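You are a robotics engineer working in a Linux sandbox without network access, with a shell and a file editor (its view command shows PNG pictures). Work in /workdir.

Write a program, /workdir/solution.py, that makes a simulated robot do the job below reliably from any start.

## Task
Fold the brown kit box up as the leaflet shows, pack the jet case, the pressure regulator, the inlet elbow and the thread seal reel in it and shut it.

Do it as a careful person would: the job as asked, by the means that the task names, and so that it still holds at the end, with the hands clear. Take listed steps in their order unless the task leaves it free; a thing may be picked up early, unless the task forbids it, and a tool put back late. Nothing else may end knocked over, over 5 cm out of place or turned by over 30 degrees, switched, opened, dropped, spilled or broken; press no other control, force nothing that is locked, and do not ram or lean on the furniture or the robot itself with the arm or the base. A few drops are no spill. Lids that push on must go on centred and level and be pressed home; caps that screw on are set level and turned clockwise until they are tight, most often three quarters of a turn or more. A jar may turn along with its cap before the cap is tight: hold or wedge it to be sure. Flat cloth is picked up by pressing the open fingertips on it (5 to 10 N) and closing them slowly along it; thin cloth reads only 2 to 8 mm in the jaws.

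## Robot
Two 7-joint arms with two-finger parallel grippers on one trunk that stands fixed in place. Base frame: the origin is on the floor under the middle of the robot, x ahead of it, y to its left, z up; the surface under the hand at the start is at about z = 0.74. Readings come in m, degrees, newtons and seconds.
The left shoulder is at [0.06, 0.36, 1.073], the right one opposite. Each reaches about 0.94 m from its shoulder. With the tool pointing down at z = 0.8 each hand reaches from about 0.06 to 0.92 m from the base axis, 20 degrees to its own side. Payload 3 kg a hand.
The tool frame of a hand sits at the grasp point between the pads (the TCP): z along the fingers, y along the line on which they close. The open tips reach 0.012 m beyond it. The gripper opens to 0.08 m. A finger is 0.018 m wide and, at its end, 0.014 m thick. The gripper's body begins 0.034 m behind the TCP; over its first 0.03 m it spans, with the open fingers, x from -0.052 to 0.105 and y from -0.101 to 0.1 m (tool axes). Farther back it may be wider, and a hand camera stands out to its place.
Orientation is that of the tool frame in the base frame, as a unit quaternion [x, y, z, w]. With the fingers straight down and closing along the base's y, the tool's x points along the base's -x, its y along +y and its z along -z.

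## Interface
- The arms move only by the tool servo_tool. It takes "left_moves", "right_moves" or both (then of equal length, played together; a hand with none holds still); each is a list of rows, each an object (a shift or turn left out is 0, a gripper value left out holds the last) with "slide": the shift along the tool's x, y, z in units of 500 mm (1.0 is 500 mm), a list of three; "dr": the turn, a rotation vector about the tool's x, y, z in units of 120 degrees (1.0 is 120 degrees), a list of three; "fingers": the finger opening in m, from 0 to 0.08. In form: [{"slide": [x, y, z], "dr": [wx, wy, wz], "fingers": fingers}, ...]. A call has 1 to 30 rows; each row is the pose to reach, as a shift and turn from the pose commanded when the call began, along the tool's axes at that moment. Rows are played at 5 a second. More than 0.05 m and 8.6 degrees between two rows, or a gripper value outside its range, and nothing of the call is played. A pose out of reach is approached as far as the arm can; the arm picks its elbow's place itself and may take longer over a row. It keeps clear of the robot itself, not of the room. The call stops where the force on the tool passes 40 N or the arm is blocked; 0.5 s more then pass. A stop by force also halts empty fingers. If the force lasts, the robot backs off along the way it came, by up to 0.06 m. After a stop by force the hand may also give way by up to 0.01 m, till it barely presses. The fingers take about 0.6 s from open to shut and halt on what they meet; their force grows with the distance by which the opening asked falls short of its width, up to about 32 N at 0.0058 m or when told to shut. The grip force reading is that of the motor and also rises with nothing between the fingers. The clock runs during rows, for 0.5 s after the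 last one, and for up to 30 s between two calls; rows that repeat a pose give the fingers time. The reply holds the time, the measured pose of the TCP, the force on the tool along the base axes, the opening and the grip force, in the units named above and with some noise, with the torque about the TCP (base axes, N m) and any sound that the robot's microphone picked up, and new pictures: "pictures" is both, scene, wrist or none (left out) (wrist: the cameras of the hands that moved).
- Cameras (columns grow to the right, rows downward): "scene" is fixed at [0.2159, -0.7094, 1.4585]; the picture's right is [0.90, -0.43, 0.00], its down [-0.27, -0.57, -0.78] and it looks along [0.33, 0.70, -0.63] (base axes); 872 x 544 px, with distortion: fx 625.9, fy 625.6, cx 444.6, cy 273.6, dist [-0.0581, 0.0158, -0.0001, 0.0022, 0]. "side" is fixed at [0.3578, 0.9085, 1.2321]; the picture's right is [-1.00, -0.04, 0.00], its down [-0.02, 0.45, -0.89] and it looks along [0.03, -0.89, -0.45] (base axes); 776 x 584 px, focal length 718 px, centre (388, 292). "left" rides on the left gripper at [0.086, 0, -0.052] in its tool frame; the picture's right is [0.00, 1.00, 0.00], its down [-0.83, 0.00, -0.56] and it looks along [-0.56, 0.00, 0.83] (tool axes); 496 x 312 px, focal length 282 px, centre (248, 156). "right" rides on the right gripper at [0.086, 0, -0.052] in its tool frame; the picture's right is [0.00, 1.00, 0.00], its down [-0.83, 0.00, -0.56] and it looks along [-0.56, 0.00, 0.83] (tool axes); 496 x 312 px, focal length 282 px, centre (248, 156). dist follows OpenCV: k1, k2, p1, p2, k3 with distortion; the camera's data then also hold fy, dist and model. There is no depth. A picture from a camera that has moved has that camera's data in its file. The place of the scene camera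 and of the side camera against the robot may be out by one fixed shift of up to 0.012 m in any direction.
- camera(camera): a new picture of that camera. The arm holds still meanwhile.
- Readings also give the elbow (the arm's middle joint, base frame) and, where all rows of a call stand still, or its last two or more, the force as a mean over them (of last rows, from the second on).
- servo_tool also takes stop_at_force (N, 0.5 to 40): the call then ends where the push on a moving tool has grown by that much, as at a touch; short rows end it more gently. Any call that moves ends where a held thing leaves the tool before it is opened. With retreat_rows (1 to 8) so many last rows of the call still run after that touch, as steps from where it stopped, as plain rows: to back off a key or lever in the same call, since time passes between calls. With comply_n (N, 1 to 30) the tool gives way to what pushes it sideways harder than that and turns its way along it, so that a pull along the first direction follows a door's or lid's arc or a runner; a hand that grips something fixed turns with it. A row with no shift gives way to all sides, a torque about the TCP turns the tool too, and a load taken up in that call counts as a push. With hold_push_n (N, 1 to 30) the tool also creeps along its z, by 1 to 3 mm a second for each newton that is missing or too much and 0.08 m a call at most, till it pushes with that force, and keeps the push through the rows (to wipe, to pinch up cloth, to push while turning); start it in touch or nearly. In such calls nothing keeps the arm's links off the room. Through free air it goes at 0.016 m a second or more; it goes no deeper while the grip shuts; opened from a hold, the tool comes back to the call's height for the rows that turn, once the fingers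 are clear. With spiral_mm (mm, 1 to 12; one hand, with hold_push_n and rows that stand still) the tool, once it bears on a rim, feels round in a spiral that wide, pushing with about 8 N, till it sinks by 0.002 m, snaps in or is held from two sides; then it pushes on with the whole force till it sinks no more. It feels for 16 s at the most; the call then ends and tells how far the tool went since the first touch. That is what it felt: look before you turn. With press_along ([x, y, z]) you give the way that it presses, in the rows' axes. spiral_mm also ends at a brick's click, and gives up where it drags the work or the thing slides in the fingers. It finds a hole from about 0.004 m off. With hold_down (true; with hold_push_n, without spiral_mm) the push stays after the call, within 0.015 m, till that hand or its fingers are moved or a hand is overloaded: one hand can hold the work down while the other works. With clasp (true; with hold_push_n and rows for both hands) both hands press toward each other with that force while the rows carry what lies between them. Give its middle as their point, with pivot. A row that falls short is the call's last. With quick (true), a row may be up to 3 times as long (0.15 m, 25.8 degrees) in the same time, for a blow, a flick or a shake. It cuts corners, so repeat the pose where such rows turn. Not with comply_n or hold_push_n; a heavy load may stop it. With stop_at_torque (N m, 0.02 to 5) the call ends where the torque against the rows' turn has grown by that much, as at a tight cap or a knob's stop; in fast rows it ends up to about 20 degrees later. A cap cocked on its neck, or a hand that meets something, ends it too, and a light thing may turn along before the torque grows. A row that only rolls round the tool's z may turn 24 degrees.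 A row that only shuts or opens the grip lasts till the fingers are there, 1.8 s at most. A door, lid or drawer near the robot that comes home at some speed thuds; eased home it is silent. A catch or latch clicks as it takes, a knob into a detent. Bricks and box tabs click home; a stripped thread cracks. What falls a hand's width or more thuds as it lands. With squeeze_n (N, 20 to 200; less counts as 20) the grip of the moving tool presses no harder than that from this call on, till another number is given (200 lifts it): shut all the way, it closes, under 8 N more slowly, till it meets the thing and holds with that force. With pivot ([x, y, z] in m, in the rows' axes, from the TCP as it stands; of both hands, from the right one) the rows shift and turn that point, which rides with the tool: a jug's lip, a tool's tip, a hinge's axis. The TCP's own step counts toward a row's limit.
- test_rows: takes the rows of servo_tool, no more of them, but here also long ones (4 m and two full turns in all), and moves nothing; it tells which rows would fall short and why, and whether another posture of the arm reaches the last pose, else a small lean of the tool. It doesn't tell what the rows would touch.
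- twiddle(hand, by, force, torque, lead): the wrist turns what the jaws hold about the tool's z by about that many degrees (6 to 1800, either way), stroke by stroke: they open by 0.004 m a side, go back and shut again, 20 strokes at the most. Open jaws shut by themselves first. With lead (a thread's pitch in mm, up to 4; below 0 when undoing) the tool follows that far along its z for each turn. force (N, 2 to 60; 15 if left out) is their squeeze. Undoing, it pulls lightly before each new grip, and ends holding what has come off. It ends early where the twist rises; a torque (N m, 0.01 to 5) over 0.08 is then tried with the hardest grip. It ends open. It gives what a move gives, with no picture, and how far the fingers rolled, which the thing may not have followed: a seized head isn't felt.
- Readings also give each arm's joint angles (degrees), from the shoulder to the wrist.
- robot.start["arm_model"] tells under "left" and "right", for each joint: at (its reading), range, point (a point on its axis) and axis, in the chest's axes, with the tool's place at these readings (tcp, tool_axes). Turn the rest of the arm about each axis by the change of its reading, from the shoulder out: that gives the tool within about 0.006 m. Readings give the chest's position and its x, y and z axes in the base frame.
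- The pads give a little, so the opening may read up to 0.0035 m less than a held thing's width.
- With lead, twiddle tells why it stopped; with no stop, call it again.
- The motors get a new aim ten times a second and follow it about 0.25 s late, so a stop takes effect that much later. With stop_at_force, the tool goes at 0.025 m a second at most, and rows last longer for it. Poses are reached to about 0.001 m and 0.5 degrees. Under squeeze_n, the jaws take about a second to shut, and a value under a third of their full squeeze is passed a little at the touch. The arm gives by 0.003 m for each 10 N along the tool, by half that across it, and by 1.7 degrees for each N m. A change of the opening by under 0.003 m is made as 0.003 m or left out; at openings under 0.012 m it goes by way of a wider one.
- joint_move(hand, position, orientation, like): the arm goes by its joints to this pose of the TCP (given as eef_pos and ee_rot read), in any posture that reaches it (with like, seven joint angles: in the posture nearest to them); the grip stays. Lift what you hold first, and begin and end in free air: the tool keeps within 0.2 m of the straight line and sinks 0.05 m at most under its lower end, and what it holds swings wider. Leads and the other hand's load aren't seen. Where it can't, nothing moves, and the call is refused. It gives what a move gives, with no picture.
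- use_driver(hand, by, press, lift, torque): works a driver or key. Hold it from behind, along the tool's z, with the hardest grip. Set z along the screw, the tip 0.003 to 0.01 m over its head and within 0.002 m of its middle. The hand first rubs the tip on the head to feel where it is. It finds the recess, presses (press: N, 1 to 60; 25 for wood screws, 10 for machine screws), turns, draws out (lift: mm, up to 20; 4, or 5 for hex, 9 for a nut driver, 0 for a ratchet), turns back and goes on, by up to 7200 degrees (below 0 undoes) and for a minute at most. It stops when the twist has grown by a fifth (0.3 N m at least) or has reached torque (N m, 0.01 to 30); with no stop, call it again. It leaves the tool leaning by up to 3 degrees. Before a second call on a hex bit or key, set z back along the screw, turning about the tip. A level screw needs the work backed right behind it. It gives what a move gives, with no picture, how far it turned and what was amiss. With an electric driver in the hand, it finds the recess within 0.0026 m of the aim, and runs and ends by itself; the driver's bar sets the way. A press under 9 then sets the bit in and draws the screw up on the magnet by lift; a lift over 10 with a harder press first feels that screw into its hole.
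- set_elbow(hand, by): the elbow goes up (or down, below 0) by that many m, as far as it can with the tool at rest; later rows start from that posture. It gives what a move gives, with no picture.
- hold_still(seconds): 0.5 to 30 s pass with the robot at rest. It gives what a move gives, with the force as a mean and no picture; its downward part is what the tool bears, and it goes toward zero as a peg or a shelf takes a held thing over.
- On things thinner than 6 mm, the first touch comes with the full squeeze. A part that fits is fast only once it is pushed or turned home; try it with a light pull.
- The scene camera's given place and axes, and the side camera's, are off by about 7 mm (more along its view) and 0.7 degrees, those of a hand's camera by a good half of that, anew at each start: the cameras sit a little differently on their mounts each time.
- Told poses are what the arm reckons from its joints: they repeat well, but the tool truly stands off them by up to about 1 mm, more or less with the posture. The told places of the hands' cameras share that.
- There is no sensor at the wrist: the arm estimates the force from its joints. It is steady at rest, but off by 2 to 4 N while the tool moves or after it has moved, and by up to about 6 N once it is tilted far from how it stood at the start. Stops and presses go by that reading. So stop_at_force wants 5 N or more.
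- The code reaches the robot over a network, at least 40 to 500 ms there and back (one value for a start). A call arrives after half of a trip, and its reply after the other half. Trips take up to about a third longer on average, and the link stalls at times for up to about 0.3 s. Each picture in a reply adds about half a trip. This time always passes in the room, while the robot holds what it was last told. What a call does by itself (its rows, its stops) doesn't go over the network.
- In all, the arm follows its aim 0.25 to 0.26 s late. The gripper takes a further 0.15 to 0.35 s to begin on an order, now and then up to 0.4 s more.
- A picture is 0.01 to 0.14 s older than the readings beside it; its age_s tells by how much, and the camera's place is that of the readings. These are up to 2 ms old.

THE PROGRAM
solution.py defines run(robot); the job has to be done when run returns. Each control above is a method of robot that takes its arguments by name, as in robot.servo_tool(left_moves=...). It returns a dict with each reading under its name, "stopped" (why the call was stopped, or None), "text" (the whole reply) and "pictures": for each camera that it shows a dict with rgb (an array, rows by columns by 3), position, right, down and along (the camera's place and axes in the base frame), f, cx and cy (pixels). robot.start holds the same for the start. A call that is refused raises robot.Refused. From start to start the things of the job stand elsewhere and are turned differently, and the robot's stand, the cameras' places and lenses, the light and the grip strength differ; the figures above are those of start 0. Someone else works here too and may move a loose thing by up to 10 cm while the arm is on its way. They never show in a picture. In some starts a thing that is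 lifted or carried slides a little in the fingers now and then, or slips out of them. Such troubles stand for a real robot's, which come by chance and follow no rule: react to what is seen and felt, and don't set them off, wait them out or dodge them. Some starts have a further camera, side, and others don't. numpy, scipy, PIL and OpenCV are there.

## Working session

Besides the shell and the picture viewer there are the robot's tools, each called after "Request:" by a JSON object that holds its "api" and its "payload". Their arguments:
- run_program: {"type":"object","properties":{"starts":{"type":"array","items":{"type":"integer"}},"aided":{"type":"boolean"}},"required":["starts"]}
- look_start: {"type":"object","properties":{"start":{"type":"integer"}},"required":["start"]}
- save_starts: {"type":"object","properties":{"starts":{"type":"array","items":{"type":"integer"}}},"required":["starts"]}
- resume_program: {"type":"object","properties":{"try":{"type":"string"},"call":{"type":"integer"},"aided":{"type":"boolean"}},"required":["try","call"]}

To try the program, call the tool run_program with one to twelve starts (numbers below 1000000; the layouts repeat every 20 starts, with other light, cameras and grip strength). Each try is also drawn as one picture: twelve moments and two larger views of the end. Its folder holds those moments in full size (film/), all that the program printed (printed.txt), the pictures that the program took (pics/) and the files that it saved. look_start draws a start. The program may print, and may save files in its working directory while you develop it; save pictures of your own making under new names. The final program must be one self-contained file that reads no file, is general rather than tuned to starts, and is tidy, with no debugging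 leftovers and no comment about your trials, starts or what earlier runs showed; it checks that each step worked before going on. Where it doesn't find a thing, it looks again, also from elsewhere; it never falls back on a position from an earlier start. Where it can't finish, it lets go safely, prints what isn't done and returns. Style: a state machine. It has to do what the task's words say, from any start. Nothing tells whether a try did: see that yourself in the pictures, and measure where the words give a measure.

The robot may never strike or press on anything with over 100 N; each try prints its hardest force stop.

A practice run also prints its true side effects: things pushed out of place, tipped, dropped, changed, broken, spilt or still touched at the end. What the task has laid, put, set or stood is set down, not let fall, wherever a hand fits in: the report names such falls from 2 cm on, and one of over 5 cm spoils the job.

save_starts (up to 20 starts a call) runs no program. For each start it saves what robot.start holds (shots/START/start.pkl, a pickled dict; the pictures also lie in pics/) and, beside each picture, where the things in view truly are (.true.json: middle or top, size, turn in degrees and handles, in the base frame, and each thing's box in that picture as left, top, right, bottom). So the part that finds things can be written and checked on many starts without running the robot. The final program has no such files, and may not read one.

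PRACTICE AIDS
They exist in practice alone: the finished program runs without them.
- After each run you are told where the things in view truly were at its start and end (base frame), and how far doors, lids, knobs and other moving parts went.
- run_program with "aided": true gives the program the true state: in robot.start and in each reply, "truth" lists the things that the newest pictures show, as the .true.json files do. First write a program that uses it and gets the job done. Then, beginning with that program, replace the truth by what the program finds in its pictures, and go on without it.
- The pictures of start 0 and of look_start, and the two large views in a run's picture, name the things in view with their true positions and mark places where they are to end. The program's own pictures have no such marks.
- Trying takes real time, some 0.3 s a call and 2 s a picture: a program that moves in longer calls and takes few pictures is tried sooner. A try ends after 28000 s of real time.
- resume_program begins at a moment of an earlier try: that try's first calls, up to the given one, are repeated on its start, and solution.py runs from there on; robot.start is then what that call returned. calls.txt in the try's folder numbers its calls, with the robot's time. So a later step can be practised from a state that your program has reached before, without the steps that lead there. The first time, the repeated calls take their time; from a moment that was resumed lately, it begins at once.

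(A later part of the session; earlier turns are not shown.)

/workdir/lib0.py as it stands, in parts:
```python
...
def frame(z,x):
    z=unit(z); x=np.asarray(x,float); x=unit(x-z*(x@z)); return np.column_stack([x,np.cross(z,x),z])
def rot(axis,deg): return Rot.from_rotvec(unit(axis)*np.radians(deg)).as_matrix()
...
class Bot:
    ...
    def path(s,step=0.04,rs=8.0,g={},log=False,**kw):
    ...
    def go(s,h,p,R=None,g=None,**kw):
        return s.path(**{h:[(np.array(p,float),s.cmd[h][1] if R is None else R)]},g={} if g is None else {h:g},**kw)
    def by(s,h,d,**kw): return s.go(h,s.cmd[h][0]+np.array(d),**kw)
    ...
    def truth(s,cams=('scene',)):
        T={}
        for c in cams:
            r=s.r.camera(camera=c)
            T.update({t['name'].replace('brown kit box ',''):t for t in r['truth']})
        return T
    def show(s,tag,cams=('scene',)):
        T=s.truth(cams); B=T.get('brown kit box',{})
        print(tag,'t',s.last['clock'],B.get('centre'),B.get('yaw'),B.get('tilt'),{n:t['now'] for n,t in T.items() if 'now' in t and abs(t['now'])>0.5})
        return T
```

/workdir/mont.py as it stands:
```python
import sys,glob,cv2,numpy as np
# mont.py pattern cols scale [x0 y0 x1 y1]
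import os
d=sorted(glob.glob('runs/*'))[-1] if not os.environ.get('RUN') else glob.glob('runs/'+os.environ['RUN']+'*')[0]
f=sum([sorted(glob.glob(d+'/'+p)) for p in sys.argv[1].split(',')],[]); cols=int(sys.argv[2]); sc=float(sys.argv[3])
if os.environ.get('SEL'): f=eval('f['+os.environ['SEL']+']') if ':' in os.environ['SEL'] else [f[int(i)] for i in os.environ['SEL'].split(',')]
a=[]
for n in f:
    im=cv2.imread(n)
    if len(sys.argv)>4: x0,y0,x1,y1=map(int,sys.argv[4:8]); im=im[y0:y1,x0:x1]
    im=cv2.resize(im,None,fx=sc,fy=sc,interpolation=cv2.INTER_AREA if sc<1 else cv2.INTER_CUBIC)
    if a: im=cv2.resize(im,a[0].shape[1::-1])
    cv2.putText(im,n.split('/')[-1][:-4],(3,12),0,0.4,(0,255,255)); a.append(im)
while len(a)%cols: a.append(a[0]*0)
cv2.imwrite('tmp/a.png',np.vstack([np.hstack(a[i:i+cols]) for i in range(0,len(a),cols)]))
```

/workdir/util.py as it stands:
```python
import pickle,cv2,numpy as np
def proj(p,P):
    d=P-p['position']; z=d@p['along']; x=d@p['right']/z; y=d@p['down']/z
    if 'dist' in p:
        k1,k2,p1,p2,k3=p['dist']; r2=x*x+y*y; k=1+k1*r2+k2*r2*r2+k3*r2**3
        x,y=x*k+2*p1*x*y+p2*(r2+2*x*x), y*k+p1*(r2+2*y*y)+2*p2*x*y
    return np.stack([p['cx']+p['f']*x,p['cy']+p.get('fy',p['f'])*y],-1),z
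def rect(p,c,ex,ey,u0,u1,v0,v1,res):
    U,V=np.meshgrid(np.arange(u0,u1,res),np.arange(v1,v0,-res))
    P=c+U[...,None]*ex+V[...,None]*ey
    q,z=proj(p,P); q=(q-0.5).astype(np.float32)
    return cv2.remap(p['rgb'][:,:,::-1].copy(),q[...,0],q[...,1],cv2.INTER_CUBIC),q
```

View /workdir/tmp/a.png

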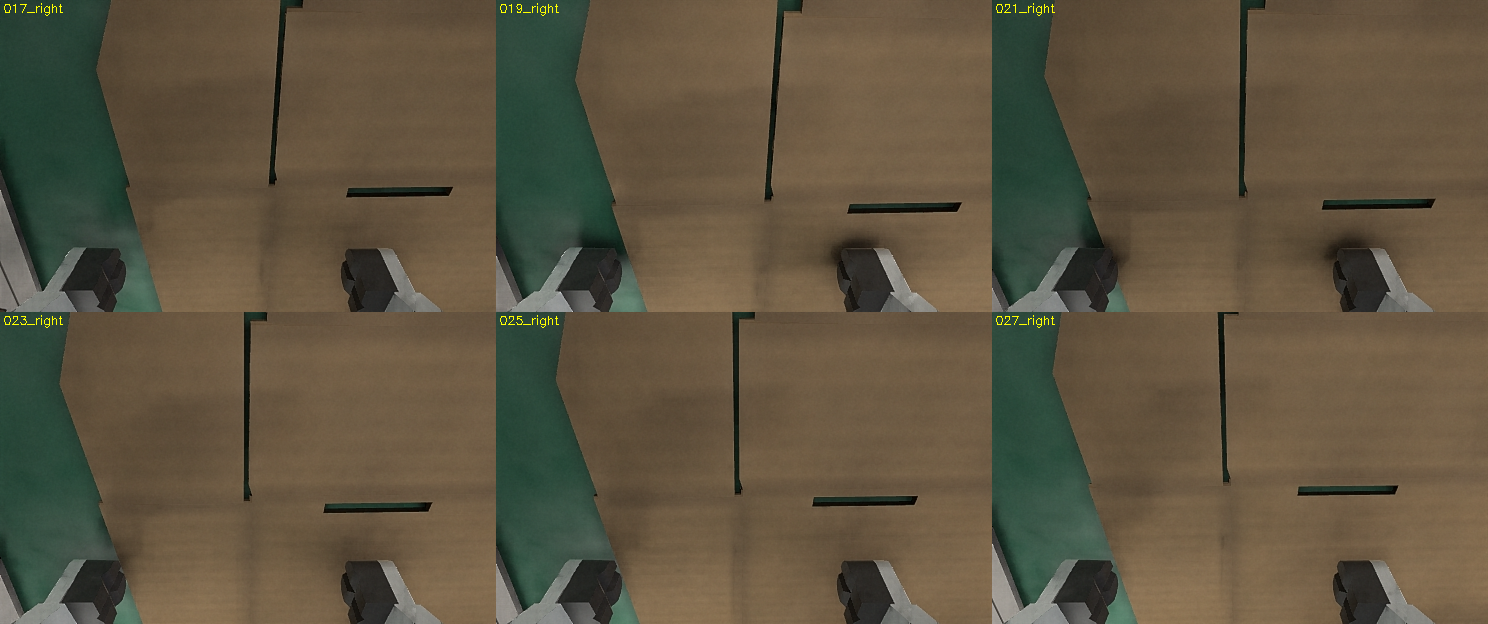

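```bash
cd /workdir
cat > e7.py <<'EOF'
def run(robot):
    b=Bot(robot)
    C=np.array([0.565,-0.047,0.74]); RB=rot(Z,10); sx=1
    W=lambda *p: C+RB@np.array(p)
    RR=RB@rot(Y,2*sx)@frame(-Z,-Y)
    def tcp(x,z,y=-0.05): return W(sx*x,y,z+0.0005)-RR@np.array([0,-0.04*sx,0.0122])
    def arc(a,r,dz=0): return (tcp((0.096+r*np.cos(np.radians(a))),dz+r*np.sin(np.radians(a))),RR)
    b.cmd['right']=(tcp(0.142,0.009),RR)
    s=lambda t:b.show(t,('right',))
    for a in (20,30,40,50):
        b.path(right=[arc(a-5,0.0465),arc(a,0.0465)],step=0.005,log=True); s(a)
    b.by('right',RB@[0.02,0,0.0]); s('rel')
    b.go('right',tcp(0.15,0.012))
    for A in (70,90,110,130,150):
        pts=[arc(a,0.048,-0.008) for a in np.linspace(25,min(A,85),8)]
        if A>85: pts+=[(tcp(0.096+0.04*np.cos(np.radians(a))+0.002*np.sin(np.radians(a)),0.002+0.04*np.sin(np.radians(a))),RR) for a in np.linspace(90,A,4)]
        b.path(right=pts,step=0.006,log=True)
        s(('at',A))
        b.path(right=[(p+RB@np.array([sx*0.006,0,0]),R) for p,R in pts[::-1]],step=0.01)
        s(('rel',A))
    robot.hold_still(seconds=30); s('30s')
EOF
cat lib0.py e7.py > solution.py
```

```text
(no output)
```

Request:
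{"api": "resume_program", "payload": {"try": "011_start13", "call": 10, "aided": true}}

```text
start 13: the program ran to its end; ended at 89 s after 33 calls; force stops 0; side effects: kit box is still touched; picture: runs/013_start13/film.png
truly, at the start (base frame, m): brown kit box middle [0.565, -0.047, 0.741], turned 10.0 degrees; jet case middle [0.357, -0.238, 0.75], turned 70.0 degrees; brown kit box inside top [0.565, -0.045, 0.742], turned 10.0 degrees; pressure regulator middle [0.691, -0.398, 0.751], turned 170.0 degrees; inlet elbow middle [0.355, 0.31, 0.75], turned 160.0 degrees; thread seal reel middle [0.546, 0.339, 0.749], turned 58.0 degrees; brown kit box left front ear middle [0.463, -0.171, 0.741], turned to -0.0 degrees (shut 90.0, open 0.0); brown kit box right lid wing middle [0.639, 0.175, 0.741], turned to 0.0 degrees (shut 90.0, open 0.0); brown kit box lid flap middle [0.513, 0.246, 0.741], turned to 0.0 degrees (shut 90.0, open 0.0); brown kit box wall top middle [0.588, -0.176, 0.741], turned to -0.0 degrees (shut 90.0, open 0.0); brown kit box front wall middle [0.583, -0.149, 0.741], turned to -0.0 degrees (shut 90.0, open 0.0); brown kit box inner wall middle [0.593, -0.204, 0.741], turned to -0.0 degrees (shut 90.0, open 0.0); brown kit box left side middle [0.445, -0.068, 0.741], turned to 0.0 degrees (shut 90.0, open 0.0); brown kit box lid middle [0.53, 0.153, 0.741], turned to 0.0 degrees (shut 90.0, open 0.0); brown kit box right back ear middle [0.666, 0.076, 0.741], turned to 0.0 degrees (shut 90.0, open 0.0); brown kit box back wall middle [0.547, 0.055, 0.741], turned to -0.0 degrees (shut 90.0, open 0.0)
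truly, at the end (base frame, m): brown kit box middle [0.565, -0.048, 0.741], turned 10.0 degrees; jet case middle [0.357, -0.238, 0.75], turned 70.0 degrees; brown kit box inside top [0.565, -0.046, 0.742], turned 10.0 degrees; pressure regulator middle [0.691, -0.398, 0.751], turned 170.0 degrees; inlet elbow middle [0.355, 0.31, 0.75], turned 160.0 degrees; thread seal reel middle [0.546, 0.339, 0.749], turned 58.0 degrees; brown kit box right side middle [0.685, -0.027, 0.742], turned to 1.7 degrees (shut 90.0, open 0.0); brown kit box right front ear middle [0.702, -0.13, 0.742], turned to -0.0 degrees (shut 90.0, open 0.0); brown kit box back wall middle [0.548, 0.054, 0.741], turned to 0.1 degrees (shut 90.0, open 0.0); brown kit box left side middle [0.445, -0.068, 0.741], turned to 0.1 degrees (shut 90.0, open 0.0); brown kit box left back ear middle [0.428, 0.033, 0.741], turned to 0.1 degrees (shut 90.0, open 0.0); brown kit box front wall middle [0.582, -0.15, 0.741], turned to -0.0 degrees (shut 90.0, open 0.0); brown kit box wall top middle [0.587, -0.178, 0.741], turned to -0.0 degrees (shut 90.0, open 0.0); brown kit box inner wall middle [0.592, -0.205, 0.741], turned to -0.0 degrees (shut 90.0, open 0.0); brown kit box right back ear middle [0.667, 0.074, 0.742], turned to 0.0 degrees (shut 90.0, open 0.0); brown kit box lid middle [0.531, 0.152, 0.741], turned to -0.1 degrees (shut 90.0, open 0.0)
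truly, parts that move: brown kit box left front ear turns from 90 (shut) to 0 (open) degrees: -0 at the start, -0 to -0 on the way, -0 at the end; brown kit box right lid wing turns from 90 (shut) to 0 (open) degrees: 0 at the start, 0 to 0 on the way, 0 at the end; brown kit box lid flap turns from 90 (shut) to 0 (open) degrees: 0 at the start, 0 to 0 on the way, 0 at the end; brown kit box wall top turns from 90 (shut) to 0 (open) degrees: -0 at the start, -0 to -0 on the way, -0 at the end; brown kit box front wall turns from 90 (shut) to 0 (open) degrees: -0 at the start, -0 to -0 on the way, -0 at the end; brown kit box inner wall turns from 90 (shut) to 0 (open) degrees: -0 at the start, -0 to -0 on the way, -0 at the end; brown kit box left side turns from 90 (shut) to 0 (open) degrees: 0 at the start, 0 to 0.1 on the way, 0.1 at the end; brown kit box lid turns from 90 (shut) to 0 (open) degrees: 0 at the start, -0.1 to 0 on the way, -0.1 at the end
r err [-0.9 -0.4  0.6] 0.3 F [0.5 0.8 0.2]
20 t 16.2 [0.564, -0.048, 0.741] 10.0 0 {'right side': 1.6}
r err [ 0.1 -0.1 -0.2] 0.3 F [0.8 0.6 0.2]
30 t 17.3 [0.564, -0.048, 0.741] 10.0 0 {'right side': 1.6}
r err [-0.4 -0.2  0.3] 0.3 F [ 0.4  0.2 -0.5]
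40 t 18.4 [0.564, -0.048, 0.741] 10.0 0 {'right side': 1.6}
r err [ 0.1 -0.5 -0. ] 0.3 F [-0.9  1.3  0.2]
50 t 19.5 [0.564, -0.048, 0.741] 10.0 0 {'right side': 1.6}
rel t 20.4 [0.564, -0.048, 0.741] 10.0 0 {'right side': 1.6}
r err [ 0.2 -0.4 -0.1] 0.3 F [0.1 0.  1.3]
('at', 70) t 23.6 [0.564, -0.048, 0.741] 10.0 0 {'right side': 1.6}
('rel', 70) t 25.9 [0.564, -0.048, 0.741] 10.0 0 {'right side': 1.6}
r err [-0.  -0.4  0.1] 0.3 F [-1.6  0.1  0.1]
('at', 90) t 30.4 [0.564, -0.048, 0.741] 10.0 0 {'right side': 1.6}
('rel', 90) t 33.5 [0.564, -0.048, 0.741] 10.0 0 {'right side': 1.6}
r err [ 0.5 -0.1  0.5] 0.3 F [2.  0.8 0.1]
('at', 110) t 37.9 [0.564, -0.048, 0.741] 10.0 0 {'right side': 1.6}
('rel', 110) t 41.0 [0.564, -0.048, 0.741] 10.0 0 {'right side': 1.6}
r err [-0.1 -0.5  0.7] 0.3 F [-0.2  1.8  1.2]
('at', 130) t 46.1 [0.565, -0.048, 0.741] 10.0 0 {'right side': 1.7}
('rel', 130) t 49.2 [0.565, -0.048, 0.741] 10.0 0 {'right side': 1.7}
r err [0.2 0.3 0.4] 0.3 F [-0.2  0.8  1. ]
('at', 150) t 54.9 [0.565, -0.048, 0.741] 10.0 0 {'right side': 1.7}
('rel', 150) t 58.5 [0.565, -0.048, 0.741] 10.0 0 {'right side': 1.7}
30s t 58.5 [0.565, -0.048, 0.741] 10.0 0 {'right side': 1.7}
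```

```bash
cd /workdir; cat > e8.py <<'EOF'
def run(robot):
    b=Bot(robot)
    C=np.array([0.565,-0.047,0.74]); RB=rot(Z,10)
    W=lambda *p: C+RB@np.array(p)
    RL=RB@rot(X,-40)@frame(-Z,-Y)
    def hold(z): return W(-0.035 if sx>0 else -0.02,0.04,z)-RL@np.array([-0.0088,0,0.0123])
    def s(t):
        T=b.truth(('right',)); n=('right' if sx>0 else 'left')
        a=T.get(n+' side',{}).get('now'); print(t,a,T.get('brown kit box',{}).get('centre'),end=' | '); return a
    for sx in (1,-1):
        RR=RB@rot(Y,1.8*sx)@frame(-Z,-Y)
        def tcp(x,z,y=-0.05): return W(sx*x,y,z+0.0005)-RR@np.array([0,-0.04*sx,0.0122])
        def arc(a,r,dz=0): return (tcp((0.096+r*np.cos(np.radians(a))),dz+r*np.sin(np.radians(a))),RR)
        b.path(left=[(hold(0.08),RL)],right=[(tcp(0.153,0.1),RR)])
        b.go('left',hold(0.008)); b.go('left',hold(-0.005),step=0.002)
        r=0.046 if sx>0 else 0.044
        for k in range(6):
            b.go('right',tcp(0.153,0.02)); b.go('right',tcp(0.153,0.003),step=0.01); b.go('right',tcp(0.153,-0.001),step=0.001)
            b.path(right=[(tcp(0.096+r+0.001,-0.001),RR)],step=0.002)
            b.path(right=[arc(a,r) for a in np.linspace(0,50,11 if sx>0 else 6)],step=0.01,log=True)
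            a=s('at')
            b.by('right',RB@[sx*0.025,0,0.0]); a=s('rel')
            if a is not None and a>20: break
        if a is not None and a<20: continue
        b.go('right',tcp(0.15,0.012))
        for A in ((70,90,110,130,150) if sx>0 else (80,)):
            pts=[arc(a,0.048,-0.008) for a in np.linspace(25,min(A,85),8)]
            if A>85: pts+=[(tcp(0.096+0.04*np.cos(np.radians(a))+0.002*np.sin(np.radians(a)),0.002+0.04*np.sin(np.radians(a))),RR) for a in np.linspace(90,A,4)]
            b.path(right=pts,step=0.006,log=True)
            s(('at',A))
            b.path(right=[(p+RB@np.array([sx*0.006,0,0]),R) for p,R in pts[::-1][:8]],step=0.01)
            s(('rel',A))
        robot.hold_still(seconds=30); s('30s')
        b.by('right',[0,0,0.08]); b.by('left',[0,0,0.06])
        T=b.truth(); C=np.array(T['brown kit box']['centre']); C[2]=0.74; RB=rot(Z,T['brown kit box']['yaw'])
EOF
cat lib0.py e8.py > solution.py
```

```text
(no output)
```

Request:
{"api": "run_program", "payload": {"starts": [13], "aided": true}}

```text
start 13: the program ran to its end; ended at 165 s after 82 calls; force stops 1, the hardest at 63 N; side effects: none; picture: runs/014_start13/film.png
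truly, at the start (base frame, m): brown kit box middle [0.565, -0.047, 0.741], turned 10.0 degrees; jet case middle [0.357, -0.238, 0.75], turned 70.0 degrees; brown kit box inside top [0.565, -0.045, 0.742], turned 10.0 degrees; pressure regulator middle [0.691, -0.398, 0.751], turned 170.0 degrees; inlet elbow middle [0.355, 0.31, 0.75], turned 160.0 degrees; thread seal reel middle [0.546, 0.339, 0.749], turned 58.0 degrees; brown kit box left front ear middle [0.463, -0.171, 0.741], turned to -0.0 degrees (shut 90.0, open 0.0); brown kit box right lid wing middle [0.639, 0.175, 0.741], turned to 0.0 degrees (shut 90.0, open 0.0); brown kit box lid flap middle [0.513, 0.246, 0.741], turned to 0.0 degrees (shut 90.0, open 0.0); brown kit box wall top middle [0.588, -0.176, 0.741], turned to -0.0 degrees (shut 90.0, open 0.0); brown kit box front wall middle [0.583, -0.149, 0.741], turned to -0.0 degrees (shut 90.0, open 0.0); brown kit box inner wall middle [0.593, -0.204, 0.741], turned to -0.0 degrees (shut 90.0, open 0.0); brown kit box left side middle [0.445, -0.068, 0.741], turned to 0.0 degrees (shut 90.0, open 0.0); brown kit box lid middle [0.53, 0.153, 0.741], turned to 0.0 degrees (shut 90.0, open 0.0); brown kit box right back ear middle [0.666, 0.076, 0.741], turned to 0.0 degrees (shut 90.0, open 0.0); brown kit box back wall middle [0.547, 0.055, 0.741], turned to -0.0 degrees (shut 90.0, open 0.0)
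truly, at the end (base frame, m): brown kit box middle [0.566, -0.038, 0.741], turned 16.0 degrees; jet case middle [0.357, -0.238, 0.75], turned 70.0 degrees; brown kit box inside top [0.566, -0.037, 0.742], turned 16.0 degrees; pressure regulator middle [0.691, -0.398, 0.751], turned 170.0 degrees; inlet elbow middle [0.355, 0.31, 0.75], turned 160.0 degrees; thread seal reel middle [0.546, 0.339, 0.749], turned 58.0 degrees; brown kit box back wall middle [0.538, 0.061, 0.741], turned to 0.1 degrees (shut 90.0, open 0.0); brown kit box left side middle [0.452, -0.07, 0.754], turned to 31.4 degrees (shut 90.0, open 0.0); brown kit box left front ear middle [0.481, -0.171, 0.754], turned to 0.1 degrees (shut 90.0, open 0.0); brown kit box left back ear middle [0.425, 0.029, 0.754], turned to -1.2 degrees (shut 90.0, open 0.0); brown kit box right side middle [0.666, -0.01, 0.765], turned to 71.7 degrees (shut 90.0, open 0.0); brown kit box right back ear middle [0.639, 0.089, 0.765], turned to -0.6 degrees (shut 90.0, open 0.0); brown kit box front wall middle [0.594, -0.138, 0.741], turned to 0.1 degrees (shut 90.0, open 0.0); brown kit box wall top middle [0.601, -0.165, 0.741], turned to -0.0 degrees (shut 90.0, open 0.0); brown kit box lid middle [0.512, 0.157, 0.741], turned to -0.1 degrees (shut 90.0, open 0.0); brown kit box inner wall middle [0.609, -0.192, 0.741], turned to -0.0 degrees (shut 90.0, open 0.0)
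truly, parts that move: brown kit box left front ear turns from 90 (shut) to 0 (open) degrees: -0 at the start, -0 to 0.1 on the way, 0.1 at the end; brown kit box right lid wing turns from 90 (shut) to 0 (open) degrees: 0 at the start, 0 to 0 on the way, 0 at the end; brown kit box lid flap turns from 90 (shut) to 0 (open) degrees: 0 at the start, 0 to 0 on the way, 0 at the end; brown kit box wall top turns from 90 (shut) to 0 (open) degrees: -0 at the start, -0 to -0 on the way, -0 at the end; brown kit box front wall turns from 90 (shut) to 0 (open) degrees: -0 at the start, -0 to 0.1 on the way, 0.1 at the end; brown kit box inner wall turns from 90 (shut) to 0 (open) degrees: -0 at the start, -0 to -0 on the way, -0 at the end; brown kit box left side turns from 90 (shut) to 0 (open) degrees: 0 at the start, 0 to 66.8 on the way, 31.4 at the end; brown kit box lid turns from 90 (shut) to 0 (open) degrees: 0 at the start, -0.3 to 0 on the way, -0.1 at the end
r err [-0.  -0.3  0.7] 0.1 F [ 0.5 -0.5 -0.3]
at 5.2 [0.564, -0.048, 0.741] | rel 5.2 [0.564, -0.048, 0.741] | r err [ 0.8 -0.3  0. ] 0.2 F [4.9 0.8 1.6]
at 51.7 [0.564, -0.048, 0.741] | rel 22.1 [0.564, -0.048, 0.741] | r err [ 2.4 -0.1  3.3] 0.6 F [4.1 2.5 4.3]
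('at', 70) 66.8 [0.564, -0.048, 0.741] | ('rel', 70) 30.9 [0.564, -0.048, 0.741] | r err [ 0.2 -0.7  0.2] 0.2 F [ 2.8 -1.2 -1.4]
('at', 90) 86.8 [0.564, -0.048, 0.741] | ('rel', 90) 51.8 [0.564, -0.048, 0.741] | r err [ 0.8 -0.5  0.7] 0.2 F [3.5 0.9 1. ]
('at', 110) 105.4 [0.564, -0.048, 0.741] | ('rel', 110) 51.7 [0.564, -0.048, 0.741] | r err [ 0.5 -0.5  1.4] 0.3 F [0.6 0.8 3.6]
('at', 130) 125.6 [0.564, -0.048, 0.741] | ('rel', 130) 63.1 [0.564, -0.048, 0.741] | r err [2.7 0.1 4. ] 1.0 F [5.1 1.9 7.7]
('at', 150) 140.8 [0.564, -0.048, 0.741] | ('rel', 150) 71.9 [0.564, -0.048, 0.741] | 30s 71.9 [0.564, -0.048, 0.741] | l err [-23.8 -11.3  -8.2] 6.0 F [-1.8 -2.9  1.7]
r err [83.2  9.  11. ] 4.9 F [-1.9  0.7  1.4]
STOP 98.5 stopped in row 5 (left hand): the force on the tool passed its limit at 63 N (the readings are from after the stop) (hand on the o {'left': array([ 0.5134, -0.0212,  0.8269]), 'right': array([ 0.5442, -0.1069,  0.865 ])}
l err [0.  3.1 8.2] 3.4 F [ 0.4  1.6 29.7]
r err [-1.2 -2.4 -1.8] 1.7 F [-12.4  -6.4   7.2]
at 39.6 [0.569, -0.04, 0.741] | rel 14.3 [0.569, -0.04, 0.741] | r err [ 2.1 -0.3 -2.5] 1.4 F [-4.9 -0.5 -0.1]
at 47.0 [0.569, -0.04, 0.741] | rel 19.2 [0.569, -0.04, 0.741] | r err [ 2.5 -0.1 -2.2] 1.4 F [-3.6 -1.4 -0.7]
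at 48.0 [0.568, -0.04, 0.741] | rel 20.6 [0.568, -0.04, 0.741] | r err [-0.2 -0.3 -2. ] 1.4 F [-13.   -2.6   3.6]
('at', 80) 66.8 [0.57, -0.038, 0.741] | ('rel', 80) 31.5 [0.57, -0.038, 0.741] | 30s 31.4 [0.569, -0.039, 0.741] | l err [ -3.3  -1.  -12.1] 1.8 F [-0.6 -2.2 -0.2]
```

```bash
cd /workdir
python3 -c "
from util import *
import json,glob
ims=[]
for s in range(20):
    d=pickle.load(open(f'shots/{s}/start.pkl','rb'))
    acc=None
    for c in ('side','scene'):
        im,q=rect(d['pictures'][c],np.array([0,0,0.74]),np.array([0,-1,0]),np.array([1,0,0]),-0.6,0.75,0.1,1.05,0.0036)
        if acc is None: acc=im
        else:
            f=im.astype(int); ok=((f[...,1]>f[...,2]+15)|(f[...,2]>f[...,0]+25))|(acc.sum(-1)==0); acc[ok]=im[ok]
    im=cv2.convertScaleAbs(acc,alpha=1.3)
    for x in (0.3,0.5,0.7): y=int((1.05-x)/0.0036); cv2.line(im,(0,y),(10,y),(0,255,255)); cv2.putText(im,str(x),(12,y+4),0,0.35,(0,255,255))
    cv2.line(im,(167,250),(167,264),(0,255,255))
    cv2.putText(im,str(s),(5,18),0,0.6,(0,255,255),2); ims.append(im)
cv2.imwrite('tmp/a.png',np.vstack([np.hstack(ims[i*5:i*5+5]) for i in range(4)]))
"
```

```text
(no output)
```

View /workdir/tmp/a.png

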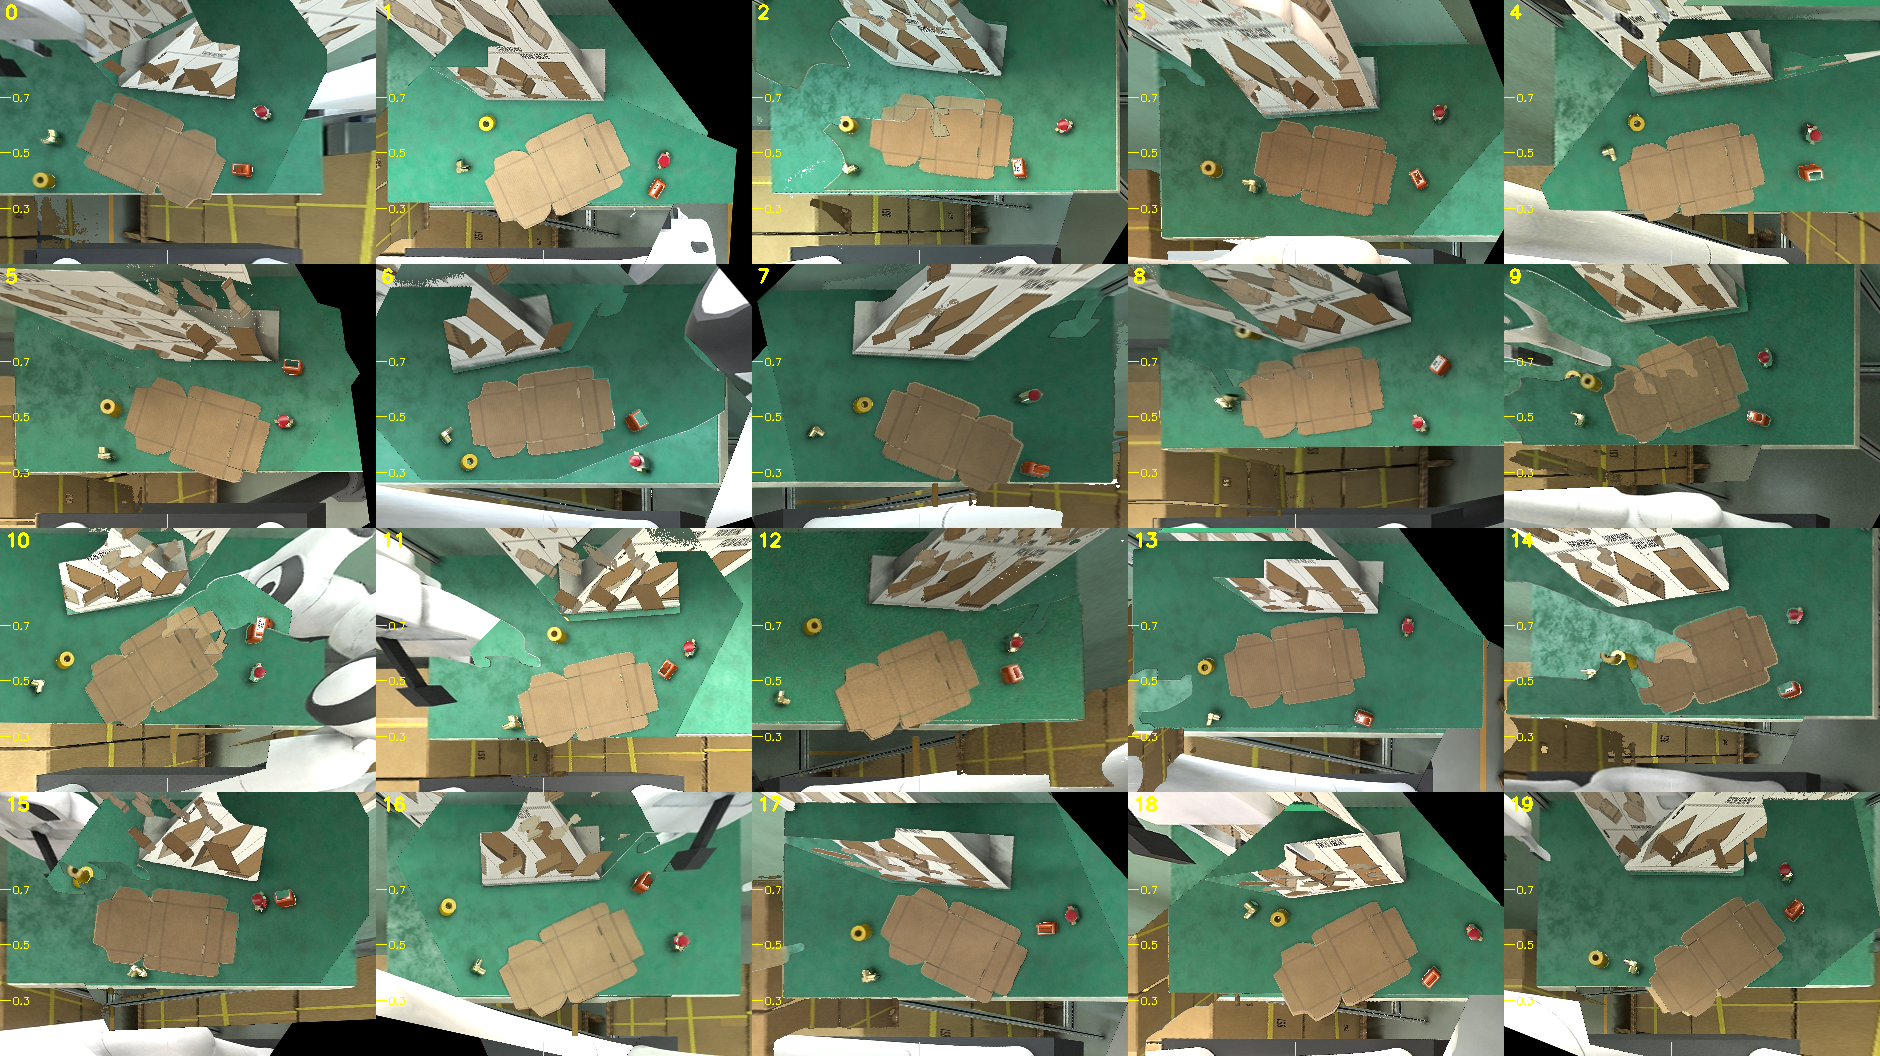

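```bash
cd /workdir && ls && cat lib0.py && cat e8.py && cat util.py mont.py
```

```text
e1.py
e2.py
e3.py
e4.py
e5.py
e6.py
e7.py
e8.py
lib0.py
mont.py
pics
runs
shots
solution.py
start0
tmp
util.py
import numpy as np, cv2, pickle
from scipy.spatial.transform import Rotation as Rot
np.set_printoptions(precision=4,suppress=True,linewidth=200)
def unit(v):
    v=np.asarray(v,float); return v/np.linalg.norm(v)
def frame(z,x):
    z=unit(z); x=np.asarray(x,float); x=unit(x-z*(x@z)); return np.column_stack([x,np.cross(z,x),z])
def rot(axis,deg): return Rot.from_rotvec(unit(axis)*np.radians(deg)).as_matrix()
X,Y,Z=np.eye(3)
DOWN=frame(-Z,-X)
class Bot:
    def __init__(s,robot):
        s.r=robot; s.last=robot.start
        s.cmd={h:s.pose(h) for h in('left','right')}
    def pose(s,h): return np.array(s.last[h+'_eef_pos']),Rot.from_quat(s.last[h+'_ee_rot']).as_matrix()
    def F(s,h): return np.array(s.last[h+'_force'])
    def path(s,step=0.04,rs=8.0,g={},log=False,**kw):
        P={h:[s.cmd[h]]+list(kw.pop(h)) for h in('left','right') if h in kw}
        rows={h:[] for h in P}
        for i in range(len(next(iter(P.values())))-1):
            n=1
            for h,w in P.items():
                n=max(n,np.ceil(np.linalg.norm(w[i+1][0]-w[i][0])/step),np.ceil(np.degrees(Rot.from_matrix(w[i][1].T@w[i+1][1]).magnitude())/rs))
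            for h,w in P.items():
                rv=Rot.from_matrix(w[i][1].T@w[i+1][1]).as_rotvec()
                for k in range(1,int(n)+1):
                    rows[h].append((w[i][0]+(w[i+1][0]-w[i][0])*k/n,w[i][1]@Rot.from_rotvec(rv*k/n).as_matrix()))
        N=len(next(iter(rows.values()))); a=0
        while a<N:
            e=min(N,a+30)
            for h in P:
                for k in range(a,e):
                    if Rot.from_matrix(s.cmd[h][1].T@rows[h][k][1]).magnitude()>2.0: e=min(e,k);break
            args={}
            for h in P:
                p0,R0=s.cmd[h]; L=[]
                for p,R in rows[h][a:e]:
                    d={'slide':list(R0.T@(p-p0)/0.5),'dr':list(np.degrees(Rot.from_matrix(R0.T@R).as_rotvec())/120)}
                    if h in g: d['fingers']=g[h]
                    L.append(d)
                args[h+'_moves']=L
            s.last=s.r.servo_tool(**args,**kw)
            for h in P:
                s.cmd[h]=rows[h][e-1]
                p,R=s.pose(h); dp=p-s.cmd[h][0]; dr=np.degrees(Rot.from_matrix(R.T@s.cmd[h][1]).magnitude())
                if log or np.linalg.norm(dp)>0.008 and not s.last['stopped'] or dr>2: print(h[0],'err',(dp*1000).round(1),round(dr,1),'F',s.F(h))
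                if s.last['stopped'] or 'hold_push_n' in kw or np.linalg.norm(dp)>0.008 or dr>3: s.cmd[h]=(p,R)
            if s.last['stopped']:
                if 'as was asked' not in s.last['stopped']:
                    print('STOP',s.last['clock'],s.last['stopped'][:130],{h:s.pose(h)[0] for h in P})
                    s.cmd={h:s.pose(h) for h in s.cmd}
                break
            a=e
        return s.last
    def go(s,h,p,R=None,g=None,**kw):
        return s.path(**{h:[(np.array(p,float),s.cmd[h][1] if R is None else R)]},g={} if g is None else {h:g},**kw)
    def by(s,h,d,**kw): return s.go(h,s.cmd[h][0]+np.array(d),**kw)
    def grip(s,h,g,**kw): return s.by(h,[0,0,0],g=g,**kw)
    def truth(s,cams=('scene',)):
        T={}
        for c in cams:
            r=s.r.camera(camera=c)
            T.update({t['name'].replace('brown kit box ',''):t for t in r['truth']})
        return T
    def show(s,tag,cams=('scene',)):
        T=s.truth(cams); B=T.get('brown kit box',{})
        print(tag,'t',s.last['clock'],B.get('centre'),B.get('yaw'),B.get('tilt'),{n:t['now'] for n,t in T.items() if 'now' in t and abs(t['now'])>0.5})
        return T
def run(robot):
    b=Bot(robot)
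    C=np.array([0.565,-0.047,0.74]); RB=rot(Z,10)
    W=lambda *p: C+RB@np.array(p)
    RL=RB@rot(X,-40)@frame(-Z,-Y)
    def hold(z): return W(-0.035 if sx>0 else -0.02,0.04,z)-RL@np.array([-0.0088,0,0.0123])
    def s(t):
        T=b.truth(('right',)); n=('right' if sx>0 else 'left')
        a=T.get(n+' side',{}).get('now'); print(t,a,T.get('brown kit box',{}).get('centre'),end=' | '); return a
    for sx in (1,-1):
        RR=RB@rot(Y,1.8*sx)@frame(-Z,-Y)
        def tcp(x,z,y=-0.05): return W(sx*x,y,z+0.0005)-RR@np.array([0,-0.04*sx,0.0122])
        def arc(a,r,dz=0): return (tcp((0.096+r*np.cos(np.radians(a))),dz+r*np.sin(np.radians(a))),RR)
        b.path(left=[(hold(0.08),RL)],right=[(tcp(0.153,0.1),RR)])
        b.go('left',hold(0.008)); b.go('left',hold(-0.005),step=0.002)
        r=0.046 if sx>0 else 0.044
        for k in range(6):
            b.go('right',tcp(0.153,0.02)); b.go('right',tcp(0.153,0.003),step=0.01); b.go('right',tcp(0.153,-0.001),step=0.001)
            b.path(right=[(tcp(0.096+r+0.001,-0.001),RR)],step=0.002)
            b.path(right=[arc(a,r) for a in np.linspace(0,50,11 if sx>0 else 6)],step=0.01,log=True)
            a=s('at')
            b.by('right',RB@[sx*0.025,0,0.0]); a=s('rel')
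            if a is not None and a>20: break
        if a is not None and a<20: continue
        b.go('right',tcp(0.15,0.012))
        for A in ((70,90,110,130,150) if sx>0 else (80,)):
            pts=[arc(a,0.048,-0.008) for a in np.linspace(25,min(A,85),8)]
            if A>85: pts+=[(tcp(0.096+0.04*np.cos(np.radians(a))+0.002*np.sin(np.radians(a)),0.002+0.04*np.sin(np.radians(a))),RR) for a in np.linspace(90,A,4)]
            b.path(right=pts,step=0.006,log=True)
            s(('at',A))
            b.path(right=[(p+RB@np.array([sx*0.006,0,0]),R) for p,R in pts[::-1][:8]],step=0.01)
            s(('rel',A))
        robot.hold_still(seconds=30); s('30s')
        b.by('right',[0,0,0.08]); b.by('left',[0,0,0.06])
        T=b.truth(); C=np.array(T['brown kit box']['centre']); C[2]=0.74; RB=rot(Z,T['brown kit box']['yaw'])
import pickle,cv2,numpy as np
def proj(p,P):
    d=P-p['position']; z=d@p['along']; x=d@p['right']/z; y=d@p['down']/z
    if 'dist' in p:
        k1,k2,p1,p2,k3=p['dist']; r2=x*x+y*y; k=1+k1*r2+k2*r2*r2+k3*r2**3
        x,y=x*k+2*p1*x*y+p2*(r2+2*x*x), y*k+p1*(r2+2*y*y)+2*p2*x*y
    return np.stack([p['cx']+p['f']*x,p['cy']+p.get('fy',p['f'])*y],-1),z
def rect(p,c,ex,ey,u0,u1,v0,v1,res):
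    U,V=np.meshgrid(np.arange(u0,u1,res),np.arange(v1,v0,-res))
    P=c+U[...,None]*ex+V[...,None]*ey
    q,z=proj(p,P); q=(q-0.5).astype(np.float32)
    return cv2.remap(p['rgb'][:,:,::-1].copy(),q[...,0],q[...,1],cv2.INTER_CUBIC),q
import sys,glob,cv2,numpy as np
# mont.py pattern cols scale [x0 y0 x1 y1]
import os
d=sorted(glob.glob('runs/*'))[-1] if not os.environ.get('RUN') else glob.glob('runs/'+os.environ['RUN']+'*')[0]
f=sum([sorted(glob.glob(d+'/'+p)) for p in sys.argv[1].split(',')],[]); cols=int(sys.argv[2]); sc=float(sys.argv[3])
if os.environ.get('SEL'): f=eval('f['+os.environ['SEL']+']') if ':' in os.environ['SEL'] else [f[int(i)] for i in os.environ['SEL'].split(',')]
a=[]
for n in f:
    im=cv2.imread(n)
    if len(sys.argv)>4: x0,y0,x1,y1=map(int,sys.argv[4:8]); im=im[y0:y1,x0:x1]
    im=cv2.resize(im,None,fx=sc,fy=sc,interpolation=cv2.INTER_AREA if sc<1 else cv2.INTER_CUBIC)
    if a: im=cv2.resize(im,a[0].shape[1::-1])
    cv2.putText(im,n.split('/')[-1][:-4],(3,12),0,0.4,(0,255,255)); a.append(im)
while len(a)%cols: a.append(a[0]*0)
cv2.imwrite('tmp/a.png',np.vstack([np.hstack(a[i:i+cols]) for i in range(0,len(a),cols)]))
```

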